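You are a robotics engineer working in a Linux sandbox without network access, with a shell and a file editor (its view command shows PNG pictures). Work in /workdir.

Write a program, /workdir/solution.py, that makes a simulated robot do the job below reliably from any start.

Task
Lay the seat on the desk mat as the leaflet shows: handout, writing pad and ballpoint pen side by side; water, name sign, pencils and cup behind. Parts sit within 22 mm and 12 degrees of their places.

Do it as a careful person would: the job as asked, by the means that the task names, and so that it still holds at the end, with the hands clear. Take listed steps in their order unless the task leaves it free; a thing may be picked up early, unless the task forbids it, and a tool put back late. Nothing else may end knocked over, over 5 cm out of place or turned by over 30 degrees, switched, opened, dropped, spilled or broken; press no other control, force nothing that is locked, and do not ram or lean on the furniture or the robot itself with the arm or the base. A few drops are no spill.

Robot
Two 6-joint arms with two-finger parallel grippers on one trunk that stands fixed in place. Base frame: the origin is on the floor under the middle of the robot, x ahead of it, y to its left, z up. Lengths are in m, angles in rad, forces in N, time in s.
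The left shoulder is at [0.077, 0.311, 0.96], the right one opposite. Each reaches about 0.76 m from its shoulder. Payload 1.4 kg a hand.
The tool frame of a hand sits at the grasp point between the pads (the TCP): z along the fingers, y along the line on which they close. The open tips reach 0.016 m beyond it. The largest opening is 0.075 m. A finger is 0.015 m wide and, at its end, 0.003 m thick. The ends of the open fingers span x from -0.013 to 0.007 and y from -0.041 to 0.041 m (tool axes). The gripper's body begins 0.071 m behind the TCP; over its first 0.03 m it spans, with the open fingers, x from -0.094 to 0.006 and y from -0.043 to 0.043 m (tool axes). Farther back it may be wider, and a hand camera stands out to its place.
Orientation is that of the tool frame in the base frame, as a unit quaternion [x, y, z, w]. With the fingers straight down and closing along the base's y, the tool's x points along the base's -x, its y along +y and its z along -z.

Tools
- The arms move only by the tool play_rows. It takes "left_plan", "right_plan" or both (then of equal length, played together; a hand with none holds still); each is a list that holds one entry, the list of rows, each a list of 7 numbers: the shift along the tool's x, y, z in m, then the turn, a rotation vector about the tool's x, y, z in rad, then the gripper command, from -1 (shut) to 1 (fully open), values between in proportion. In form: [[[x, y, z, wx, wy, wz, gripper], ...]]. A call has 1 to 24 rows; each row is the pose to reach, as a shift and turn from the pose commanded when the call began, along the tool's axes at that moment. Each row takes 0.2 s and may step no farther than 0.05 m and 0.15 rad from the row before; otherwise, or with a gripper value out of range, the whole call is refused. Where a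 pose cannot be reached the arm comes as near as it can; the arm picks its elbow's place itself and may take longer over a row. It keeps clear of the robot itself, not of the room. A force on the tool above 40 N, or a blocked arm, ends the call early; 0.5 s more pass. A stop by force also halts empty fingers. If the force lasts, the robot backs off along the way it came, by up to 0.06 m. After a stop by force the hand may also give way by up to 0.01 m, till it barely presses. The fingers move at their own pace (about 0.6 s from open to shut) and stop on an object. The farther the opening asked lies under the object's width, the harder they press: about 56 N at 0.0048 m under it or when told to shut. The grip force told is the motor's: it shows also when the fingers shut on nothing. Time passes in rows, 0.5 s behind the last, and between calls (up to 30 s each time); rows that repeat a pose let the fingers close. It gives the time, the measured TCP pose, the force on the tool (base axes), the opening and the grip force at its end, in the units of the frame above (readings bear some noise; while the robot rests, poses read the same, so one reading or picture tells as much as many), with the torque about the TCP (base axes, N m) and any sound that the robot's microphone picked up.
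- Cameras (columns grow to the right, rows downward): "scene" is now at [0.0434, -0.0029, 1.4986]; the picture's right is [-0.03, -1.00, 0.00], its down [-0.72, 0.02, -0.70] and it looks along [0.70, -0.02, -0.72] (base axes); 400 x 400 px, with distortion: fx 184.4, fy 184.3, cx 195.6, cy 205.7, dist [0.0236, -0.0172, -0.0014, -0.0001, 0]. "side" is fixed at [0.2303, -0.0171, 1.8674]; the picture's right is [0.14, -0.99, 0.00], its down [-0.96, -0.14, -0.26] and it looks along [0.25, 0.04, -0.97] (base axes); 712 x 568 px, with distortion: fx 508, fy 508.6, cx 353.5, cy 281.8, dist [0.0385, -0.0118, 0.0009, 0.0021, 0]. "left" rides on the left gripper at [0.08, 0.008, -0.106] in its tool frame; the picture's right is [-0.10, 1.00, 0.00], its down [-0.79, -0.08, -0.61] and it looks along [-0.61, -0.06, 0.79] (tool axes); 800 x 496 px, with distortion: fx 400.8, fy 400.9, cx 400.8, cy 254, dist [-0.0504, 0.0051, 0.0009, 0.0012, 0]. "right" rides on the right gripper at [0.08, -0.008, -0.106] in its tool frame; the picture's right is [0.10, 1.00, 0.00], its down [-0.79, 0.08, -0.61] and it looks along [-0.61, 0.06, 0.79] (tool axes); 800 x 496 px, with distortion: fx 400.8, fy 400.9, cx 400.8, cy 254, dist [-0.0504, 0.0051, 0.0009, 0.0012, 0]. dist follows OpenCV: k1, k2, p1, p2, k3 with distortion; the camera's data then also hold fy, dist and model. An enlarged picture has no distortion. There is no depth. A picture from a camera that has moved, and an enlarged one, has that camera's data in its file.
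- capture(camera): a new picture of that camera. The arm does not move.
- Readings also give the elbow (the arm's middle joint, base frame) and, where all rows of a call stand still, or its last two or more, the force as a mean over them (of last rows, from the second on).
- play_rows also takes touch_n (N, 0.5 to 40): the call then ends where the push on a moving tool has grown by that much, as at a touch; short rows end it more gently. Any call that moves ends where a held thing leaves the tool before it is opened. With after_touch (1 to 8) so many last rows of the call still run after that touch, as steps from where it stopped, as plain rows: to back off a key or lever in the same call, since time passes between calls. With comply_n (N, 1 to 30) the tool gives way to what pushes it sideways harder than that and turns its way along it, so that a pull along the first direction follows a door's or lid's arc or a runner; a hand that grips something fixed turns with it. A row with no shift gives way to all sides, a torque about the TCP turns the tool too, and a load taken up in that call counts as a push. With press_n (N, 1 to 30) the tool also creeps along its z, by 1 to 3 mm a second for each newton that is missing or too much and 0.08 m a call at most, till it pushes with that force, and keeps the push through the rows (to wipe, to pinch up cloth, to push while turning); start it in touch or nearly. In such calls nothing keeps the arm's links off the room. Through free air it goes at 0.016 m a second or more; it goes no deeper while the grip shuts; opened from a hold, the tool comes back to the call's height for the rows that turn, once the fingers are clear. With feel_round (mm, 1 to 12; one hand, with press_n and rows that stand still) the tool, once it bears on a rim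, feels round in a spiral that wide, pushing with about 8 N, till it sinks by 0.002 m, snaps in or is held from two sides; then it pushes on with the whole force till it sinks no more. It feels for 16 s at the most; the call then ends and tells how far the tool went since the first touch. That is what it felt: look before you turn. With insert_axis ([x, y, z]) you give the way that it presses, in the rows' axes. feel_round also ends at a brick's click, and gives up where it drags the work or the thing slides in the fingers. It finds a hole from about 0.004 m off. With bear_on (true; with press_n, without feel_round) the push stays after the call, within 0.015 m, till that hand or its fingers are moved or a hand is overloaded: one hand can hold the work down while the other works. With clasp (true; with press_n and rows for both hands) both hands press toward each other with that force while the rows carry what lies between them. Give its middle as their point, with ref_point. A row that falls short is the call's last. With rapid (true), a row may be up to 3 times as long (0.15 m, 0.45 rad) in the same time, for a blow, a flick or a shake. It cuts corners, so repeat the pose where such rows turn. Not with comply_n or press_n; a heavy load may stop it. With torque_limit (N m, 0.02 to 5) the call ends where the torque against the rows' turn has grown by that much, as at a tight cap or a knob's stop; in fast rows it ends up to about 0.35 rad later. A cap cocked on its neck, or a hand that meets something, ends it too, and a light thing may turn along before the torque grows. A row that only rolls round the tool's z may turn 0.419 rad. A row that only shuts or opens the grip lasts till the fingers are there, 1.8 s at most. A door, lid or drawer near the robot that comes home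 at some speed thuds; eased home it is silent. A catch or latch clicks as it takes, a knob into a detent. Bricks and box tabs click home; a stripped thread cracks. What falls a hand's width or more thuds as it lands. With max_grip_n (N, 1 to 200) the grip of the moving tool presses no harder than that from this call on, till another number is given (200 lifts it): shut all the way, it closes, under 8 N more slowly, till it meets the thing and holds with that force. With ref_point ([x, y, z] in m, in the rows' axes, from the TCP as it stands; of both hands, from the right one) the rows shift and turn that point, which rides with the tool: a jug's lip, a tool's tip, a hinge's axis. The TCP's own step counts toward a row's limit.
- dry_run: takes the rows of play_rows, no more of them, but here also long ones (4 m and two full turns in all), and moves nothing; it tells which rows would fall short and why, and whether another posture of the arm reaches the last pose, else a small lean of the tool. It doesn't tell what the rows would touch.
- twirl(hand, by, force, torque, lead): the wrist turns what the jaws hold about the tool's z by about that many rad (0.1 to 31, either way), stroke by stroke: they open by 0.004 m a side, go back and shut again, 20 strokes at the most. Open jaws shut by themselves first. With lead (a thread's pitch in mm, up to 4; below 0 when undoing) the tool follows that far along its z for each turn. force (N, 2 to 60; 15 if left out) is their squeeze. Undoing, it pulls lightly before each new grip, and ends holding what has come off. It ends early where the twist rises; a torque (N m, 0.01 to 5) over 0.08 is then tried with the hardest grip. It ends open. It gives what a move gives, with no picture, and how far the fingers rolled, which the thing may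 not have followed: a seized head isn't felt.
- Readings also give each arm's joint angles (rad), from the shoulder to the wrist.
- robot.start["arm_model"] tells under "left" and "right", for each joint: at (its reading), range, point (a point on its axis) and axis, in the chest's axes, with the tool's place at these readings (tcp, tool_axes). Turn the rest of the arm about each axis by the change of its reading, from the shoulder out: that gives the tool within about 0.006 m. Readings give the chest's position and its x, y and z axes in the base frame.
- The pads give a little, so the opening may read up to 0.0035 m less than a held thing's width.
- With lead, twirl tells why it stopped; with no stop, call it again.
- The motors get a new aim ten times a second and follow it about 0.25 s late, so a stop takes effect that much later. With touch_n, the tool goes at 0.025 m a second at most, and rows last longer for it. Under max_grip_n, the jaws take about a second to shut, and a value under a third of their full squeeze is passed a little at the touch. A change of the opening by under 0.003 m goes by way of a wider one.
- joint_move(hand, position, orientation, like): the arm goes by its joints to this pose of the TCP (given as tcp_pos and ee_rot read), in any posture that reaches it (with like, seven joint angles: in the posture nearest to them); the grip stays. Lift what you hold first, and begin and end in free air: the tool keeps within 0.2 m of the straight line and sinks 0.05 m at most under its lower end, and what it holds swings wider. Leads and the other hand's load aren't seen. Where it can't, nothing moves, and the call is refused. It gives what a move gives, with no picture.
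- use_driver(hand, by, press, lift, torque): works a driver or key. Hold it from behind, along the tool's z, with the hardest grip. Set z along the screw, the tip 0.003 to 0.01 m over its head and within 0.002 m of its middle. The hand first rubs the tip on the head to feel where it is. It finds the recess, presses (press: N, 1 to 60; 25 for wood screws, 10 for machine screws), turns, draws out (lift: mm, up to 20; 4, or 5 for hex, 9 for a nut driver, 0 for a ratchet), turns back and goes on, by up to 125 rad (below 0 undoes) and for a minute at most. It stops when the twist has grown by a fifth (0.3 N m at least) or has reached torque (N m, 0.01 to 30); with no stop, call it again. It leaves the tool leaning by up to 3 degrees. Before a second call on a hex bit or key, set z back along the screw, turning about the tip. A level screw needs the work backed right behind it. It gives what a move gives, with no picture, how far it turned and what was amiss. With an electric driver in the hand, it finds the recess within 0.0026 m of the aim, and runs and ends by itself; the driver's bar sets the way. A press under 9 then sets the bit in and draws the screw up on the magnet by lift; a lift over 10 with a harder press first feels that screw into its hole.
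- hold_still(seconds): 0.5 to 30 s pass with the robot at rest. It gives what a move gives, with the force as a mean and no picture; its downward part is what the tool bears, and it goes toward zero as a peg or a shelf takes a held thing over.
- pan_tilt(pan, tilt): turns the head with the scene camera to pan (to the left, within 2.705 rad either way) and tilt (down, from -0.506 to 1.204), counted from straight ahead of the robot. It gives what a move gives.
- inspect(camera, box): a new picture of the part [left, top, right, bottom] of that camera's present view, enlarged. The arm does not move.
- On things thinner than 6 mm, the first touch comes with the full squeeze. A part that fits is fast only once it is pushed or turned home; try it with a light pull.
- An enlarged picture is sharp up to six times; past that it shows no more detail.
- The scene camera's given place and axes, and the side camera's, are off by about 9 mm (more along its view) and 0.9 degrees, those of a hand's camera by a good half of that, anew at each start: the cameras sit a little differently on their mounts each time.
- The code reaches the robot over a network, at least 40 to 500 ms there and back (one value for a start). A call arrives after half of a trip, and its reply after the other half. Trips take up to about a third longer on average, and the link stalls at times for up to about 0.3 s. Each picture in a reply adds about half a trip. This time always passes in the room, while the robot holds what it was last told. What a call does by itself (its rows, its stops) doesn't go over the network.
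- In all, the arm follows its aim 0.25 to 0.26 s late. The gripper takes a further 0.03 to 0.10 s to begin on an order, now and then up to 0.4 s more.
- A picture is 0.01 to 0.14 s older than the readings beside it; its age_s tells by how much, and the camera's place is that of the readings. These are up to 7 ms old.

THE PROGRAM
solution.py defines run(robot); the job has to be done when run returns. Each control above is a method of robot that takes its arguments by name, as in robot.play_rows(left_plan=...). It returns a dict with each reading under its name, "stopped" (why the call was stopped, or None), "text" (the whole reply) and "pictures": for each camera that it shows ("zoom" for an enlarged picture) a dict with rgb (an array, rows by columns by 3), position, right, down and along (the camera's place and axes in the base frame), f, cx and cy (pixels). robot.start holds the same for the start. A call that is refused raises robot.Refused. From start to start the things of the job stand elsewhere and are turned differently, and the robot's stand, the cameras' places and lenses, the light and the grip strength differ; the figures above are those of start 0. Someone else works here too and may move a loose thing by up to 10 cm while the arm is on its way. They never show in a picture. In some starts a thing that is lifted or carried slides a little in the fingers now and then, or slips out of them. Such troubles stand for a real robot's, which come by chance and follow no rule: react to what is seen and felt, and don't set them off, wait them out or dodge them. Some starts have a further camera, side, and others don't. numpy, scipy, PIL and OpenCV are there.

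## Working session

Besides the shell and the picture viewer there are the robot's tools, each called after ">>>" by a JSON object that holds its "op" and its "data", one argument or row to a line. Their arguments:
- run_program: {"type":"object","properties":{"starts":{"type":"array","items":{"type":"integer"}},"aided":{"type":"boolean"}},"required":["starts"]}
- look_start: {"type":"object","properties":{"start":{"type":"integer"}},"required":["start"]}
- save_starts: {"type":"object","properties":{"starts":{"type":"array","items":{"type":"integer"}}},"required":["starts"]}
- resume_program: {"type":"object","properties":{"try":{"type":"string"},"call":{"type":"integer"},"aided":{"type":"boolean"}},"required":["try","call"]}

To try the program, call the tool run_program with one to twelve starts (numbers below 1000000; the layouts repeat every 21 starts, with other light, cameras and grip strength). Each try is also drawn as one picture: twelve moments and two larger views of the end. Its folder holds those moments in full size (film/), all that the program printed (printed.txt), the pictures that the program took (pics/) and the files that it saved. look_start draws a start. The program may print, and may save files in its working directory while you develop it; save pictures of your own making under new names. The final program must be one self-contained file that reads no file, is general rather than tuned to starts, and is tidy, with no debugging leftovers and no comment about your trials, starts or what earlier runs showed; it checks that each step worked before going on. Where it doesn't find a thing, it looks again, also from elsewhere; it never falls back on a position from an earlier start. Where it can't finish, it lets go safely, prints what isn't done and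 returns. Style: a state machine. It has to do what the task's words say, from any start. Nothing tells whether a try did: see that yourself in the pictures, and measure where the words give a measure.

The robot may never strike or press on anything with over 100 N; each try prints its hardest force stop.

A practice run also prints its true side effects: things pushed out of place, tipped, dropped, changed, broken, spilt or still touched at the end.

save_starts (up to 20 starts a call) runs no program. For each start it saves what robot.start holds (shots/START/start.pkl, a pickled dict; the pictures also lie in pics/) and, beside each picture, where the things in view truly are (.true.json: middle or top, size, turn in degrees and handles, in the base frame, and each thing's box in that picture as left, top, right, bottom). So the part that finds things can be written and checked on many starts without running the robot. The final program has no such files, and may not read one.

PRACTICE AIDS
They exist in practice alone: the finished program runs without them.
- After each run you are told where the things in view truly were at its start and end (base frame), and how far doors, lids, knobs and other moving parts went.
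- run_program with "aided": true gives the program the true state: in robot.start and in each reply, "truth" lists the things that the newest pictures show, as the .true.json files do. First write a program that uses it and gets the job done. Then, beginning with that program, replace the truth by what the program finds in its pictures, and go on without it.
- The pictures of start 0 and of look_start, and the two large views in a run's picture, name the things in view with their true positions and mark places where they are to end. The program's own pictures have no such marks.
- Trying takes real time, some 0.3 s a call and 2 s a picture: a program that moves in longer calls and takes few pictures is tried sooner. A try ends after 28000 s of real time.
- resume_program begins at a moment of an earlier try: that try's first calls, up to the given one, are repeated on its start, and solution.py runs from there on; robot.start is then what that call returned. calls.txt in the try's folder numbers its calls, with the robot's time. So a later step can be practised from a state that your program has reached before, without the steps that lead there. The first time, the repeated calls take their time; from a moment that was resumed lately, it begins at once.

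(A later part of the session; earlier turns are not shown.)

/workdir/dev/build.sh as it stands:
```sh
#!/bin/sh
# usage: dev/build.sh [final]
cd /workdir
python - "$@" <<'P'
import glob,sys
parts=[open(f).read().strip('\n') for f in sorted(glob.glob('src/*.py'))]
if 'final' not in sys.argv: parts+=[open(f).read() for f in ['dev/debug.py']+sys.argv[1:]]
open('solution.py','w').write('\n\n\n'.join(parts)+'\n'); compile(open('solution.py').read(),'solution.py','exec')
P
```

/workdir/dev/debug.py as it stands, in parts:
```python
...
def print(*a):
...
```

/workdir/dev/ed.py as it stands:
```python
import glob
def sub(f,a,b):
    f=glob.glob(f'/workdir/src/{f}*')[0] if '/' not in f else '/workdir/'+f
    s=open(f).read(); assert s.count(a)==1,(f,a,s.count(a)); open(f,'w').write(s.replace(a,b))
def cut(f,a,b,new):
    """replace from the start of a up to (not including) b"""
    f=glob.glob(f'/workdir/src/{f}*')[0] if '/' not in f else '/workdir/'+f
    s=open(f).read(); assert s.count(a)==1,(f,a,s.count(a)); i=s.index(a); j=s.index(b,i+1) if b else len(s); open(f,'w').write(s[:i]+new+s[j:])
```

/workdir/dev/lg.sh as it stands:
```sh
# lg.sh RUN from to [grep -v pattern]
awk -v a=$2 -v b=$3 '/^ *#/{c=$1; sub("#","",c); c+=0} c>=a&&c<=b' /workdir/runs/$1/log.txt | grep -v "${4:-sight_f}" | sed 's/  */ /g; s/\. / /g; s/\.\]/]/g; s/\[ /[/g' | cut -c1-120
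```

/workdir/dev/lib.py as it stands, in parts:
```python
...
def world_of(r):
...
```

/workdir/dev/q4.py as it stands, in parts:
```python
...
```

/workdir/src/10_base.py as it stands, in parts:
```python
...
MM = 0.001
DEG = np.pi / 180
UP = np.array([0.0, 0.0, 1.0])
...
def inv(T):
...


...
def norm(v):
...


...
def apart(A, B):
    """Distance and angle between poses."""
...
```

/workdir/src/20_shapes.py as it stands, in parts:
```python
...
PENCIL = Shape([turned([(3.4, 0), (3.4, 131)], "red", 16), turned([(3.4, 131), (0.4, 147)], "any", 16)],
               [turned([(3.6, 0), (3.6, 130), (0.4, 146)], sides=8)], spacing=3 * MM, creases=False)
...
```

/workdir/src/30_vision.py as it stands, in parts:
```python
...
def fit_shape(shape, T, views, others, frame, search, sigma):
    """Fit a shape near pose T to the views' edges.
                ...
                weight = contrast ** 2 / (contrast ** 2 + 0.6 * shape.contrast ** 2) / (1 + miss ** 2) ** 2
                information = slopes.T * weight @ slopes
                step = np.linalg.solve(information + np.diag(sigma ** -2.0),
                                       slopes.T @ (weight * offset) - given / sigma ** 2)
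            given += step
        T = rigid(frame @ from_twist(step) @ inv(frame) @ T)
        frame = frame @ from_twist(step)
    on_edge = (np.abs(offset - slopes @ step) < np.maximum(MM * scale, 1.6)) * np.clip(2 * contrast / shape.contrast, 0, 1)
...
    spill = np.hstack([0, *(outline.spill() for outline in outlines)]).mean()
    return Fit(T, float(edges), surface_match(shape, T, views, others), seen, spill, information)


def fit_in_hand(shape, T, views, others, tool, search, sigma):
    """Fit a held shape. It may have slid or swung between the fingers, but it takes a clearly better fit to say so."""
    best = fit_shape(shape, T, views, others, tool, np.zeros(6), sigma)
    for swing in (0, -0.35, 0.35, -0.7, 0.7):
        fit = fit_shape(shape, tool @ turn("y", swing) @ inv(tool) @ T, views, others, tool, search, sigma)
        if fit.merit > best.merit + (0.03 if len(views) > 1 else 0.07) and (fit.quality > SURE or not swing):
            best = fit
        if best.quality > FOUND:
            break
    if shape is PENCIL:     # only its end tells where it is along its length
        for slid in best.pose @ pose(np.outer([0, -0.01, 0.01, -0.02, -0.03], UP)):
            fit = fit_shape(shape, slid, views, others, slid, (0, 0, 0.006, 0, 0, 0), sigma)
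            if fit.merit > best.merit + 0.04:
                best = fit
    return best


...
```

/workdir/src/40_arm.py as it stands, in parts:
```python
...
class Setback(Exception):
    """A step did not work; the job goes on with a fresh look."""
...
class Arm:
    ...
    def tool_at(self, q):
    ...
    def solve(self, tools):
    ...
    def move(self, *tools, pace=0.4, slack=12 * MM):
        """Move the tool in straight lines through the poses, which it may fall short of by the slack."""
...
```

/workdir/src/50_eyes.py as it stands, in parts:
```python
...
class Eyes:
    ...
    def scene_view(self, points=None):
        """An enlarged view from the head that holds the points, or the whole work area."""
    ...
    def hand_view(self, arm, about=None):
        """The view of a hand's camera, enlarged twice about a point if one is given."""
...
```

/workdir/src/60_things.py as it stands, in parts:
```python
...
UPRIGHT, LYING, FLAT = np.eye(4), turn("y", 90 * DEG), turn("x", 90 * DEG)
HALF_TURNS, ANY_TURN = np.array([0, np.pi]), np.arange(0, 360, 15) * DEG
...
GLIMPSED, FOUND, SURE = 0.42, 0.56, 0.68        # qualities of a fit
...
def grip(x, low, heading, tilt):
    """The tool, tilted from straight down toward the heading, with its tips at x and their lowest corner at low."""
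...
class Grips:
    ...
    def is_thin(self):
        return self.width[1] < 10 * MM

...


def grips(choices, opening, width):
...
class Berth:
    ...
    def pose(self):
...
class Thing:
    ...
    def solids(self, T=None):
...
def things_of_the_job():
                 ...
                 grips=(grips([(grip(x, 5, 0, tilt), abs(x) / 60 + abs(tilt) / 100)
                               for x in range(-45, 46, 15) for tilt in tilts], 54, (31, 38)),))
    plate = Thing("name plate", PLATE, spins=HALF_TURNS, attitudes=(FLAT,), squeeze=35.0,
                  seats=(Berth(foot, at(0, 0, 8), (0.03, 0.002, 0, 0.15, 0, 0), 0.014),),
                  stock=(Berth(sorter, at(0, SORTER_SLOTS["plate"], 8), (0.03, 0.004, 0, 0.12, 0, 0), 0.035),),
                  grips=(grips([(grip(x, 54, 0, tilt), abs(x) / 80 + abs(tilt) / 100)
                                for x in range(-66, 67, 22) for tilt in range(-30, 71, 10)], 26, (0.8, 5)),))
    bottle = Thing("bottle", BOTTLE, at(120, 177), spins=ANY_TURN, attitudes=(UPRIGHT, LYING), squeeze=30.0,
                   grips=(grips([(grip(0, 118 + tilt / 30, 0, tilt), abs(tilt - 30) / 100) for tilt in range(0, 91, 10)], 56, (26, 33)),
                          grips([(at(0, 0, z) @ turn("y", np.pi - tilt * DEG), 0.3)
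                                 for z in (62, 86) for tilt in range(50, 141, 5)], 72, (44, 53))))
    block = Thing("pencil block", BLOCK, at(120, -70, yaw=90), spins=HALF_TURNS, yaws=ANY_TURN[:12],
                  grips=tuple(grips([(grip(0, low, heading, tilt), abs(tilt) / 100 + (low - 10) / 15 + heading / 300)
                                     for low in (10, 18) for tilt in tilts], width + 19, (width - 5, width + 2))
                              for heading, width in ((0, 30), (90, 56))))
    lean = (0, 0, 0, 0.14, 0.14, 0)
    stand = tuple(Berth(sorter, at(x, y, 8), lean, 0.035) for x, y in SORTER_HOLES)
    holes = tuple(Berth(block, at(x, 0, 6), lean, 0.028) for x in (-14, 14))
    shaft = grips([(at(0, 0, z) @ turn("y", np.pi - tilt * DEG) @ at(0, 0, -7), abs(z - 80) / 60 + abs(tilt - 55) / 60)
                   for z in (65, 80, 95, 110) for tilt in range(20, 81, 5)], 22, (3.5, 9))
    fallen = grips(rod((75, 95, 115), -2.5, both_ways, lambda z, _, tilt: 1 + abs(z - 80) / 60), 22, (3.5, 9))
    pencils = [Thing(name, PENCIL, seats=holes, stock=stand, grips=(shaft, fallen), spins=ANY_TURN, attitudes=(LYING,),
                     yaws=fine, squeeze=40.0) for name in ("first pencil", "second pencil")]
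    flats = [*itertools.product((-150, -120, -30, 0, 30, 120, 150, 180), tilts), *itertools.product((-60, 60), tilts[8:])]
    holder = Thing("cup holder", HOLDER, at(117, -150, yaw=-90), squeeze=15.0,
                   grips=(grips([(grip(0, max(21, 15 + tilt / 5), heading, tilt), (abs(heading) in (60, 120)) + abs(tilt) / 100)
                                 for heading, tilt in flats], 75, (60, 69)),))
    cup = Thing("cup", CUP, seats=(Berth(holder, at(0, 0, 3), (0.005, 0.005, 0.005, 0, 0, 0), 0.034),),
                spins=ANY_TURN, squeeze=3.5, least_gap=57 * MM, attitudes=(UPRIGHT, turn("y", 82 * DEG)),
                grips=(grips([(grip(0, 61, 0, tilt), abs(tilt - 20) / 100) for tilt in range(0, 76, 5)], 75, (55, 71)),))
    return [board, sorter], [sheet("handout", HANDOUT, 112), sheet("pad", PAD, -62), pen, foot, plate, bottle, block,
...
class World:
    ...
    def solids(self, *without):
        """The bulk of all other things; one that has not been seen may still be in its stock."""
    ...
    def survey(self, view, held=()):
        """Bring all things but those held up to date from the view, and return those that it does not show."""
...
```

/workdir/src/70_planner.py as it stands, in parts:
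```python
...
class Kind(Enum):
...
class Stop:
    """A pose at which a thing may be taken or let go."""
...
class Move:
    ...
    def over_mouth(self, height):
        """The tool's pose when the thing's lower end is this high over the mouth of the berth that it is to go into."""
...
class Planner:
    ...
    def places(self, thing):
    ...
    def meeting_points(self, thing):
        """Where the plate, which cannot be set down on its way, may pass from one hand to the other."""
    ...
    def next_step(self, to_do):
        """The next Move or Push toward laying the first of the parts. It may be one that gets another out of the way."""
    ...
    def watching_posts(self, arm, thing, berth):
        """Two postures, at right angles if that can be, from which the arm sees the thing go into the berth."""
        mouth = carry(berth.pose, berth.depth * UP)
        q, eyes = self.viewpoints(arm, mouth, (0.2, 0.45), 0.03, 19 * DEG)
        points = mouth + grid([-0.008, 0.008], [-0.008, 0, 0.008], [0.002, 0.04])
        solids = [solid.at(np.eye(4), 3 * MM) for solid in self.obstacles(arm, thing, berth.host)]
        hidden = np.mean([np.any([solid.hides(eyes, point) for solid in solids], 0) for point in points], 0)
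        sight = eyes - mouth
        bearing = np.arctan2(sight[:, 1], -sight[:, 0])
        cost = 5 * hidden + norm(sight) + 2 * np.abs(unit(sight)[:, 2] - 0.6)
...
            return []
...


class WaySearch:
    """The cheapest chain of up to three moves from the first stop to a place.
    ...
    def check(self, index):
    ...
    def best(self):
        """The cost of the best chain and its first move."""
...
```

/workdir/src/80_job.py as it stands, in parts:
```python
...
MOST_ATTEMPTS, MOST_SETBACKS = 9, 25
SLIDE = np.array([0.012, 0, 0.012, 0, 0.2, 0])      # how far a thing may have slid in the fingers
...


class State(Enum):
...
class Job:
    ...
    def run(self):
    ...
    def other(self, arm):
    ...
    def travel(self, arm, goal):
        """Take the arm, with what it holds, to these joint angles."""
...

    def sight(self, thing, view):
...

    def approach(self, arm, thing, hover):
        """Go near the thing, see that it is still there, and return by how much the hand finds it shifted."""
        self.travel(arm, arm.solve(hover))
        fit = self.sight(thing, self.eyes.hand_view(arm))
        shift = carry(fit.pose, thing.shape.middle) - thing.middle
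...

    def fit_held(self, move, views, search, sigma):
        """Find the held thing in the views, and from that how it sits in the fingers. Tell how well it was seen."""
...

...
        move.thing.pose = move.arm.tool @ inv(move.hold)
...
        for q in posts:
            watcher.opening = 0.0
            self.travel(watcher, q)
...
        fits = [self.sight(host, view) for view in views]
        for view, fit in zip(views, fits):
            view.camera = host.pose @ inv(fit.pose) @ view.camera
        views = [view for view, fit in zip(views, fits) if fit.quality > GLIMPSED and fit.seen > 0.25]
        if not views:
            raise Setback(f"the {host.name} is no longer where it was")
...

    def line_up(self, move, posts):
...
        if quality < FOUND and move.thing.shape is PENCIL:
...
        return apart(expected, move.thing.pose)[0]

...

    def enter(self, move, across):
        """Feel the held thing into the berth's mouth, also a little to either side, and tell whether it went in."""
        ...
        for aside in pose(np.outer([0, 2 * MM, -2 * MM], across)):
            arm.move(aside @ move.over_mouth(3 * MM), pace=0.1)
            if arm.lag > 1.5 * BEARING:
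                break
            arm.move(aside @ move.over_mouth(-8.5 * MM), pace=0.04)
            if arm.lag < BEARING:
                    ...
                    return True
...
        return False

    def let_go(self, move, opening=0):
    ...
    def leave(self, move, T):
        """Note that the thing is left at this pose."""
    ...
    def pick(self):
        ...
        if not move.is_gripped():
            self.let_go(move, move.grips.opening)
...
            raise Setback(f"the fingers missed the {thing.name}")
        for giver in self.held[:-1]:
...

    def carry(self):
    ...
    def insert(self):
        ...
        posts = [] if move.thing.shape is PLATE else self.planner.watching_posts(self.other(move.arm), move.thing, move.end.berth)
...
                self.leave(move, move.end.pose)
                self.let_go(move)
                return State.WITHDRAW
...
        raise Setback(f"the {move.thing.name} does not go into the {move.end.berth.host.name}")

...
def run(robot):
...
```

View /workdir/pics/a.png

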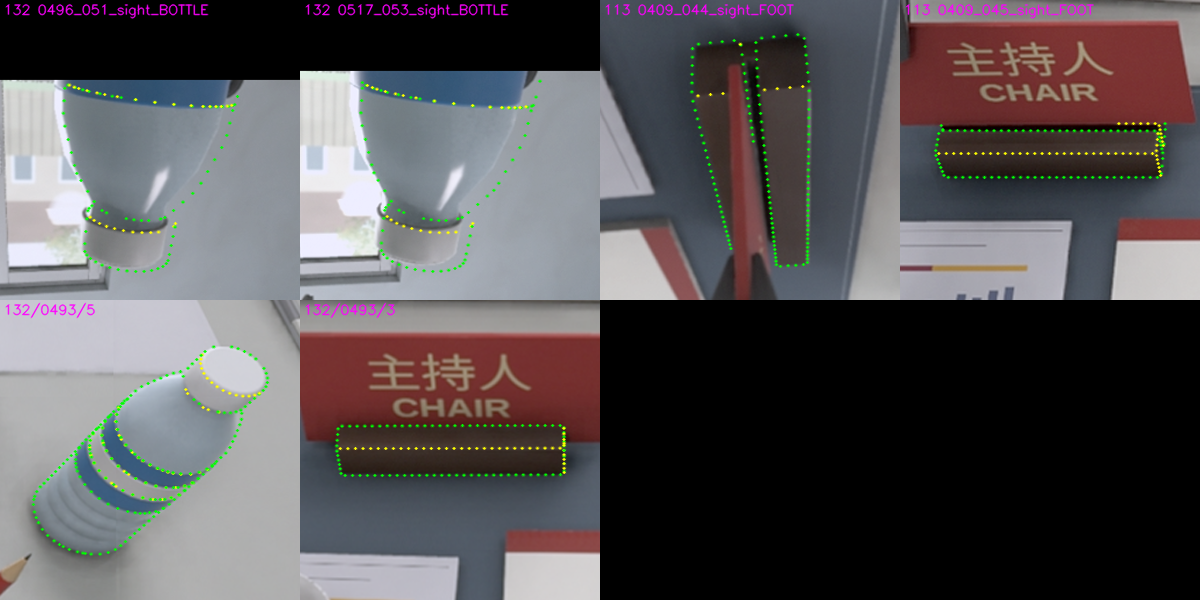

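```bash
cd /workdir && python - <<'E'
import sys; sys.path.insert(0,'dev')
from ed import *
cut('80','    def sight(self, thing, view):','    def approach(','''    def sight(self, thing, view):
        """Fit the thing in a view whose camera may be some millimetres off: along its view only if that fits much better."""
        frame, sigma = pose(thing.middle, view.camera[:3, :3]), np.repeat([0.4 * MM, 0.006], 3)
        across, along = (fit_shape(thing.shape, thing.pose, [view], self.world.solids(thing), frame,
                                   (0.014, 0.014, depth, 0, 0, 0), sigma) for depth in (0, 0.016))
        return along if along.edges > across.edges + 0.15 else across

''')
cut('80','    def line_up(self, move, posts):','    def enter(','''    def views_of_berth(self, move, posts):
        """Views of the held thing and its host from all sides, with the cameras fixed on the host."""
        watcher, host = self.other(move.arm), move.end.berth.host
        move.thing.pose = move.arm.tool @ inv(move.hold)
        views = [self.eyes.hand_view(move.arm), self.eyes.scene_view(carry(move.end.pose, move.thing.shape.cloud))]
        posts.sort(key=lambda q: norm(q - watcher.q))
        for q in posts:
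            watcher.opening = 0.0
            self.travel(watcher, q)
            views.append(self.eyes.hand_view(watcher, carry(move.end.pose, (move.end.berth.depth + 0.012) * UP)))
        fits = [self.sight(host, view) for view in views]
        for view, fit in zip(views, fits):
            view.camera = host.pose @ inv(fit.pose) @ view.camera
        views = [view for view, fit in zip(views, fits) if fit.quality > GLIMPSED and fit.seen > 0.25]
        if not views:
            raise Setback(f"the {host.name} is no longer where it was")
        return views

    def line_up(self, move, posts):
        """See the held thing over its berth, and return by how much it was misjudged."""
        expected = move.arm.tool @ inv(move.hold)
        quality = self.fit_held(move, self.views_of_berth(move, posts), SLIDE + [0, 4 * MM, 0, 0, 0, 0], GIVE)
        if quality < FOUND and move.thing.shape is PENCIL:
            raise Setback(f"the {move.thing.name} is not to be seen over the {move.end.berth.host.name}")
        return apart(expected, move.thing.pose)[0]

    def stands_in_berth(self, move, posts):
        """A pencil that has missed its hole may give way in the fingers, which feels as if it went in."""
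        views = self.views_of_berth(move, posts)
        fit = fit_shape(PENCIL, move.end.pose, views, self.world.solids(move.thing), move.end.pose, (0, 0, 0, 0.1, 0.1, 0), GIVE / 2)
        return fit.quality > FOUND

''')
cut('80','''        for axis in (1, 1, 0, 1, 0):''','''        raise Setback(f"the {move.thing.name} does not go''','''        for axis in (1, 0, 1, 0, 1):
            is_in = self.line_up(move, posts) < 4 * MM and self.enter(move, move.end.berth.pose[:3, axis])
            if is_in and (move.thing.shape is not PENCIL or self.stands_in_berth(move, posts)):
                self.leave(move, move.end.pose)
                self.let_go(move)
                return State.WITHDRAW
            move.arm.move(move.over_mouth(7 * MM + max(move.arm.lag, 0)), pace=0.1)
''')
sub('80','over_mouth(-7 * MM)','over_mouth(-8.5 * MM)')
sub('80','''            arm.move(aside @ move.over_mouth(3 * MM), pace=0.1)
        return False''','''            arm.move(aside @ move.over_mouth(5 * MM), pace=0.1)
        return False''')
sub('80','''# how far a thing may have slid in the fingers
''','''# how far a thing may have slid in the fingers
GIVE = np.repeat([2 * MM, 0.02], 3)                 # how far a held thing may be from where the arm's readings put it
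''')
sub('80','''            self.let_go(move, move.grips.opening)
''','''            self.let_go(move, move.grips.opening)
            move.grips.distrust(move.hold)
''')
sub('60','''        return self.width[1] < 10 * MM
''','''        return self.width[1] < 10 * MM

    def distrust(self, hold):
        """Make the grips dearer that are tilted much like this one."""
        self.costs += 1.5 * (np.abs(np.arccos(self.tools[:, 2, 2] * 0.999) - np.arccos(hold[2, 2] * 0.999)) < 12 * DEG)
''')
sub('60','grip(0, 118, 0, tilt), abs(tilt - 30) / 100','grip(0, 118 + tilt / 30, 0, tilt), abs(tilt - 30) / 100')
sub('60','''spins=ANY_TURN, attitudes=(LYING,),
                     yaws=fine)''','''spins=ANY_TURN, attitudes=(LYING,),
                     yaws=fine, squeeze=40.0)''')
sub('70','''        return [q[np.argmin(cost + side * bearing)] for side in (-1, 1) if len(q)]''','''        if not len(q):
            return []
        pairs = cost + cost[:, None] - 3 * np.sqrt(np.abs(np.sin(bearing - bearing[:, None])))
        return list(q[np.unique(np.unravel_index(pairs.argmin(), pairs.shape))])''')
sub('70','"""Two postures, as far round from each other as can be, from','"""Two postures, at right angles if that can be, from')
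sub('30','''    edges = on_edge[np.hstack([outline.rim for outline in outlines])].mean()
''','''    edges = np.average(on_edge, weights=np.hstack([outline.rim / (outline.rim.sum() + 30) for outline in outlines]))
''')
sub('30','if fit.merit > best.merit + 0.07 and','if fit.merit > best.merit + (0.03 if len(views) > 1 else 0.07) and')
E
sh dev/build.sh; cat > /tmp/a.py <<'E'
import sys; sys.path.insert(0,'/workdir/dev')
from lib import *
for r in fits('018_start132','0496*sight*'):
    for d in (0,.016):
        f=fit_shape(r.shape,r.T,r.views,r.others,r.frame,(.014,.014,d,0,0,0),r.sigma); print(d,f.edges,((f.pose-r.T)[:3,3]*1e3).round())
n=0
for r in fits('01[68]*','*sight*'):
    if r.shape is None or len(r.views)!=1: continue
    a,b=(fit_shape(r.shape,r.T,r.views,r.others,r.frame,(.014,.014,d,0,0,0),r.sigma) for d in (0,.016)); n+=1
    if b.edges>a.edges+.15 and b.seen>.15: print(r.run[9:],r.name,'%.2f %.2f s%.2f'%(a.edges,b.edges,b.seen),((a.pose-r.T)[:3,3]*1e3).round(),((b.pose-r.T)[:3,3]*1e3).round())
print(n)
for r in fits('018_start124','0443*survey'):
    W,arms,P=world_of(r); W.survey(r.views[0]); t=W.parts[8]; mv=P.next_step([t]); mv.arm.q=mv.arm.solve(mv.over_mouth(.012)); a=arms[mv.arm is arms[0]]
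    for k in range(3): print([(carry(a.tool_at(q),a.mount[:3,3])*1e3).round() for q in P.watching_posts(a,t,mv.end.berth)])
E
python /tmp/a.py | tail -30; python dev/q4.py 124/0461 124/0478; grep -E "push|choose off" runs/018_start132/log.txt | sed -n '8,18p' | cut -c1-150
```

```text
0.016 0.8078858788955858 [7. 6. 7.]
102 0562_078_sight_HOLDER 0.54 0.79 s0.51 [  2.   4. -10.] [  2. -14.  -7.]
96 0126_007_sight_HOLDER 0.66 0.88 s1.00 [1. 0. 1.] [-3. -3.  4.]
96 0392_049_sight_BLOCK 0.74 1.00 s1.00 [-1.  2.  7.] [1. 3. 5.]
96 0569_097_sight_HOLDER 0.71 0.87 s1.00 [ 0. -0. -1.] [-1. -4.  2.]
96 0627_105_sight_CUP 0.69 0.95 s0.87 [-1. -1.  1.] [-6.  2.  5.]
98 0205_021_sight_CUP 0.61 0.89 s1.00 [0. 3. 1.] [-3.  3.  4.]
98 0581_088_sight_BLOCK 0.78 0.97 s0.89 [-1. -0.  2.] [  0. -11.  -3.]
98 0581_089_sight_BLOCK 0.62 0.87 s0.89 [-0. -2.  3.] [ 6. -6. -1.]
98 0590_094_sight_BLOCK 0.75 0.91 s0.72 [-1. -3.  3.] [ 4. -5. -0.]
98 0590_095_sight_BLOCK 0.75 0.93 s0.88 [-1. -0.  2.] [  1. -14.  -5.]
124 0219_017_sight_CUP 0.72 0.99 s1.00 [-1.  5. -2.] [-7.  3.  6.]
124 0461_050_sight_BLOCK 0.76 0.98 s0.85 [1. 1. 1.] [ 4. -4. -3.]
124 0461_051_sight_BLOCK 0.73 0.97 s0.86 [1. 1. 1.] [ 6. -6. -5.]
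124 0478_055_sight_BLOCK 0.80 0.95 s0.81 [2. 1. 2.] [ 9. -8. -6.]
124 0478_056_sight_BLOCK 0.80 0.95 s0.81 [2. 1. 2.] [ 9. -8. -6.]
124 0569_068_sight_HOLDER 0.72 0.96 s0.33 [ 1. -2.  1.] [-2. -3.  3.]
132 0496_051_sight_BOTTLE 0.49 0.81 s0.39 [-5.  5.  5.] [7. 6. 7.]
132 0517_053_sight_BOTTLE 0.53 0.88 s0.40 [-6.  4.  5.] [5. 6. 7.]
132 0544_055_sight_BOTTLE 0.55 0.80 s0.40 [-5.  4.  5.] [8. 6. 8.]
132 0565_057_sight_BOTTLE 0.57 0.83 s0.40 [-6.  4.  5.] [5. 6. 7.]
132 0592_059_sight_BOTTLE 0.57 0.78 s0.40 [-5.  5.  5.] [4. 6. 6.]
132 0613_061_sight_BOTTLE 0.51 0.77 s0.40 [-5.  5.  5.] [10.  7.  8.]
132 0640_063_sight_BOTTLE 0.56 0.81 s0.40 [-6.  5.  5.] [7. 6. 7.]
132 0661_065_sight_BOTTLE 0.49 0.80 s0.40 [-5.  4.  5.] [8. 6. 8.]
132 0890_105_sight_CUP 0.69 0.97 s0.89 [-1. -0.  1.] [-3. -3.  4.]
280
[array([-267.,   32.,  233.]), array([-99., 262., 259.])]
[array([-150.,  219.,  255.]), array([ 42., 302., 255.])]
[array([-135.,  218.,  241.]), array([ 28., 291., 289.])]
124/0461 [ 2. -3.  0.] q0.95 sp0.00 0.3s
124/0478 [0. 5. 2.] q0.93 sp0.00 0.3s
```

```bash
cd /workdir && python - <<'E'
import sys; sys.path.insert(0,'dev')
from ed import *
cut('80','    def sight(self, thing, view):','    def approach(','''    def sight(self, thing, view):
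        """Fit the thing in a view whose camera may be some millimetres off: across its view, or failing that along it too."""
        frame, sigma = pose(thing.middle, view.camera[:3, :3]), np.repeat([0.4 * MM, 0.006], 3)
        across, along = (fit_shape(thing.shape, thing.pose, [view], self.world.solids(thing), frame,
                                   (0.014, 0.014, depth, 0, 0, 0), sigma) for depth in (0, 0.016))
        return along if across.edges <= 0.6 and along.edges > 0.72 else across

''')
E
sh dev/build.sh; sh dev/lg.sh 018_start132 330 492 | grep -v "lag\|fit_held" | cut -c1-130; sh dev/lg.sh 018_start129 180 360 | grep -v "lag\|fit_held" | grep -A2 -B1 "foot" | cut -c1-130
```

```text
#334 t460 carry gap 35.9
#338 t470 set_down 
#355 t482 choose off [3 -1 -5] False
#355 t482 push sign foot left h-59t48 [140 121 24]>[85 108 24] from [111 54.1 3 -0.1 0.1 -94.2]
 #358 sight FOOT 93/90/100 0 1 0 0 0 0
#375 t512 pick name plate right h6t50>h90t50 AIR [-54 -377 8]>[-79 10 150]
 #378 sight PLATE 97/88/46 1 -9 0 0 0 0
#383 t530 carry gap 2.2
#385 t534 hand_over 
#385 t534 pick name plate left h-90t60>h-75t59 PLACE [-79 3 155]>[86 38 13]
 #388 sight PLATE 98/88/47 2 -3 0 0 0 0
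#396 t559 carry gap 2.4
#397 t561 insert 
 #401 sight FOOT 82/83/39 1 1 0 0 0 0
 #401 sight FOOT 94/74/81 0 0 0 0 0 0
 #405 sight FOOT 91/85/32 1 1 0 0 0 0
 #405 sight FOOT 95/84/80 0 0 0 0 0 0
#423 t580 choose off [1 2 -0] True
#423 t580 push sign foot left h-0t38 [37 39 25]>[90 39 25] from [87.1 38.6 5.1 -2.2 2.9 -73.8]
 #426 sight FOOT 87/81/57 1 -2 0 0 0 0
#443 t607 push sign foot left h-0t44 [85 42 22]>[93 42 22] from [122.6 42.1 3 0 -0 -90.7]
 #446 sight FOOT 91/86/61 3 0 0 0 0 0
#462 t629 push sign foot left h-0t44 [89 42 22]>[97 42 22] from [126.5 41.9 3 0.1 -0.1 -90.5]
 #465 sight FOOT 88/82/61 3 1 0 0 0 0
#225 t329 choose off [5 2 0] False
#225 t329 pick sign foot left h-0t20>h-96t27 PLACE [53 283 5]>[111 55 9]
 #228 sight FOOT 98/90/98 0 0 0 0 0 0
#233 t349 carry gap 35.8
--
#251 t368 choose off [5 1 -5] False
#251 t368 push sign foot left h-61t48 [144 123 24]>[89 112 24] from [112.9 56.8 3 -0.1 -0 84.1]
 #254 sight FOOT 97/83/100 -1 2 0 0 0 0
#269 t399 pick cup holder left h-6t45>h-30t50 ASIDE [173 41 2]>[-0 -60 9]
--
#337 t505 choose off [1 0 -0] True
#337 t505 push sign foot left h-0t42 [39 42 25]>[90 42 25] from [87.1 42.4 5.2 2.9 1.4 103.5]
 #340 sight FOOT 91/69/56 2 -1 0 0 0 0
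#354 t531 pick bottle left h-45t80>h-15t80 PLACE [159 -168 3]>[120 177 3]
```

```bash
cd /workdir && cat > /tmp/a.py <<'E'
import sys; sys.path.insert(0,'/workdir/dev')
from lib import *
for r in fits('018_start132','0355*survey'):
    W,arms,P=world_of(r); W.survey(r.views[0]); t=W.parts[4]; foot=W.parts[3]
    stops=[Stop(Kind.HERE,t.pose,berth=t.berth)]+P.places(t)+P.meeting_points(t); hands=list(itertools.product(arms,t.grips))
    S=WaySearch(P,t,stops,hands,[p for p in W.parts[5:] if not p.berth]); n=len(t.grips[0].costs); T0=S.table.copy()
    for i in range(len(stops)): S.check(i)
    names=[f'{x}/{tl}' for x in range(-66,67,22) for tl in range(-30,71,10)]
    for i in range(6):
        print(i,stops[i].kind.name,*[f'{a.name} reach {np.isfinite(T0[i,k*n:k*n+n]).sum()} ok {[names[j] for j in np.flatnonzero(np.isfinite(S.table[i,k*n:k*n+n]))] if i else np.isfinite(S.table[i,k*n:k*n+n]).sum()}' for k,a in enumerate(arms)])
    print('left takes in air',[names[j] for j in np.flatnonzero(np.isfinite(S.table[6:,:n]).any(0))])
    print('right here',[names[j] for j in np.flatnonzero(np.isfinite(S.table[0,n:]))])
    print('reach at place L',[names[j] for j in np.flatnonzero(np.isfinite(T0[1:6,:n]).any(0))],'R',[names[j] for j in np.flatnonzero(np.isfinite(T0[1:6,n:]).any(0))])
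    print(S.best()[0], arms[0].foot[:3,3])
E
python /tmp/a.py | cut -c1-420; grep "pick sign foot" runs/018_start132/log.txt
```

```text
0 HERE left reach 0 ok 0 right reach 61 ok 48
1 PLACE left reach 0 ok [] right reach 3 ok ['-66/70', '-44/70']
2 PLACE left reach 0 ok [] right reach 2 ok ['-66/70']
3 PLACE left reach 0 ok [] right reach 5 ok ['-66/60', '-66/70', '-44/70']
4 PLACE left reach 0 ok [] right reach 0 ok []
5 PLACE left reach 0 ok [] right reach 8 ok ['-66/60', '-66/70', '-44/60', '-44/70']
left takes in air ['-66/30', '-66/40', '-66/50', '-66/60', '-66/70', '-44/40', '-44/50', '-44/60', '-44/70', '-22/50', '-22/60', '44/-30', '66/-30', '66/-20']
right here ['-66/-20', '-66/-10', '-66/0', '-66/10', '-66/20', '-66/30', '-66/40', '-66/50', '-44/-10', '-44/0', '-44/10', '-44/20', '-44/30', '-44/40', '-44/50', '-22/-10', '-22/0', '-22/10', '-22/20', '-22/30', '-22/40', '-22/50', '-22/60', '0/-10', '0/0', '0/10', '0/20', '0/30', '0/40', '0/50', '0/60', '22/0', '22/10', '22/20', '22/30', '22/40', '22/50', '22/60', '44/0', '44/10', '44/20', '44/30', '44/40', '66/0',
reach at place L [] R ['-66/60', '-66/70', '-44/60', '-44/70', '-22/60', '-22/70', '0/70', '22/70']
inf [-0.45  0.28  0.22]
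#97 t136 pick sign foot left h-81t0>h-15t0 ASIDE [-81.  10.   3.]>[-79. 272.   5.]
#326 t441 pick sign foot left h-15t5>h86t19 PLACE [-76. 270.   5.]>[111.  55.   9.]
```

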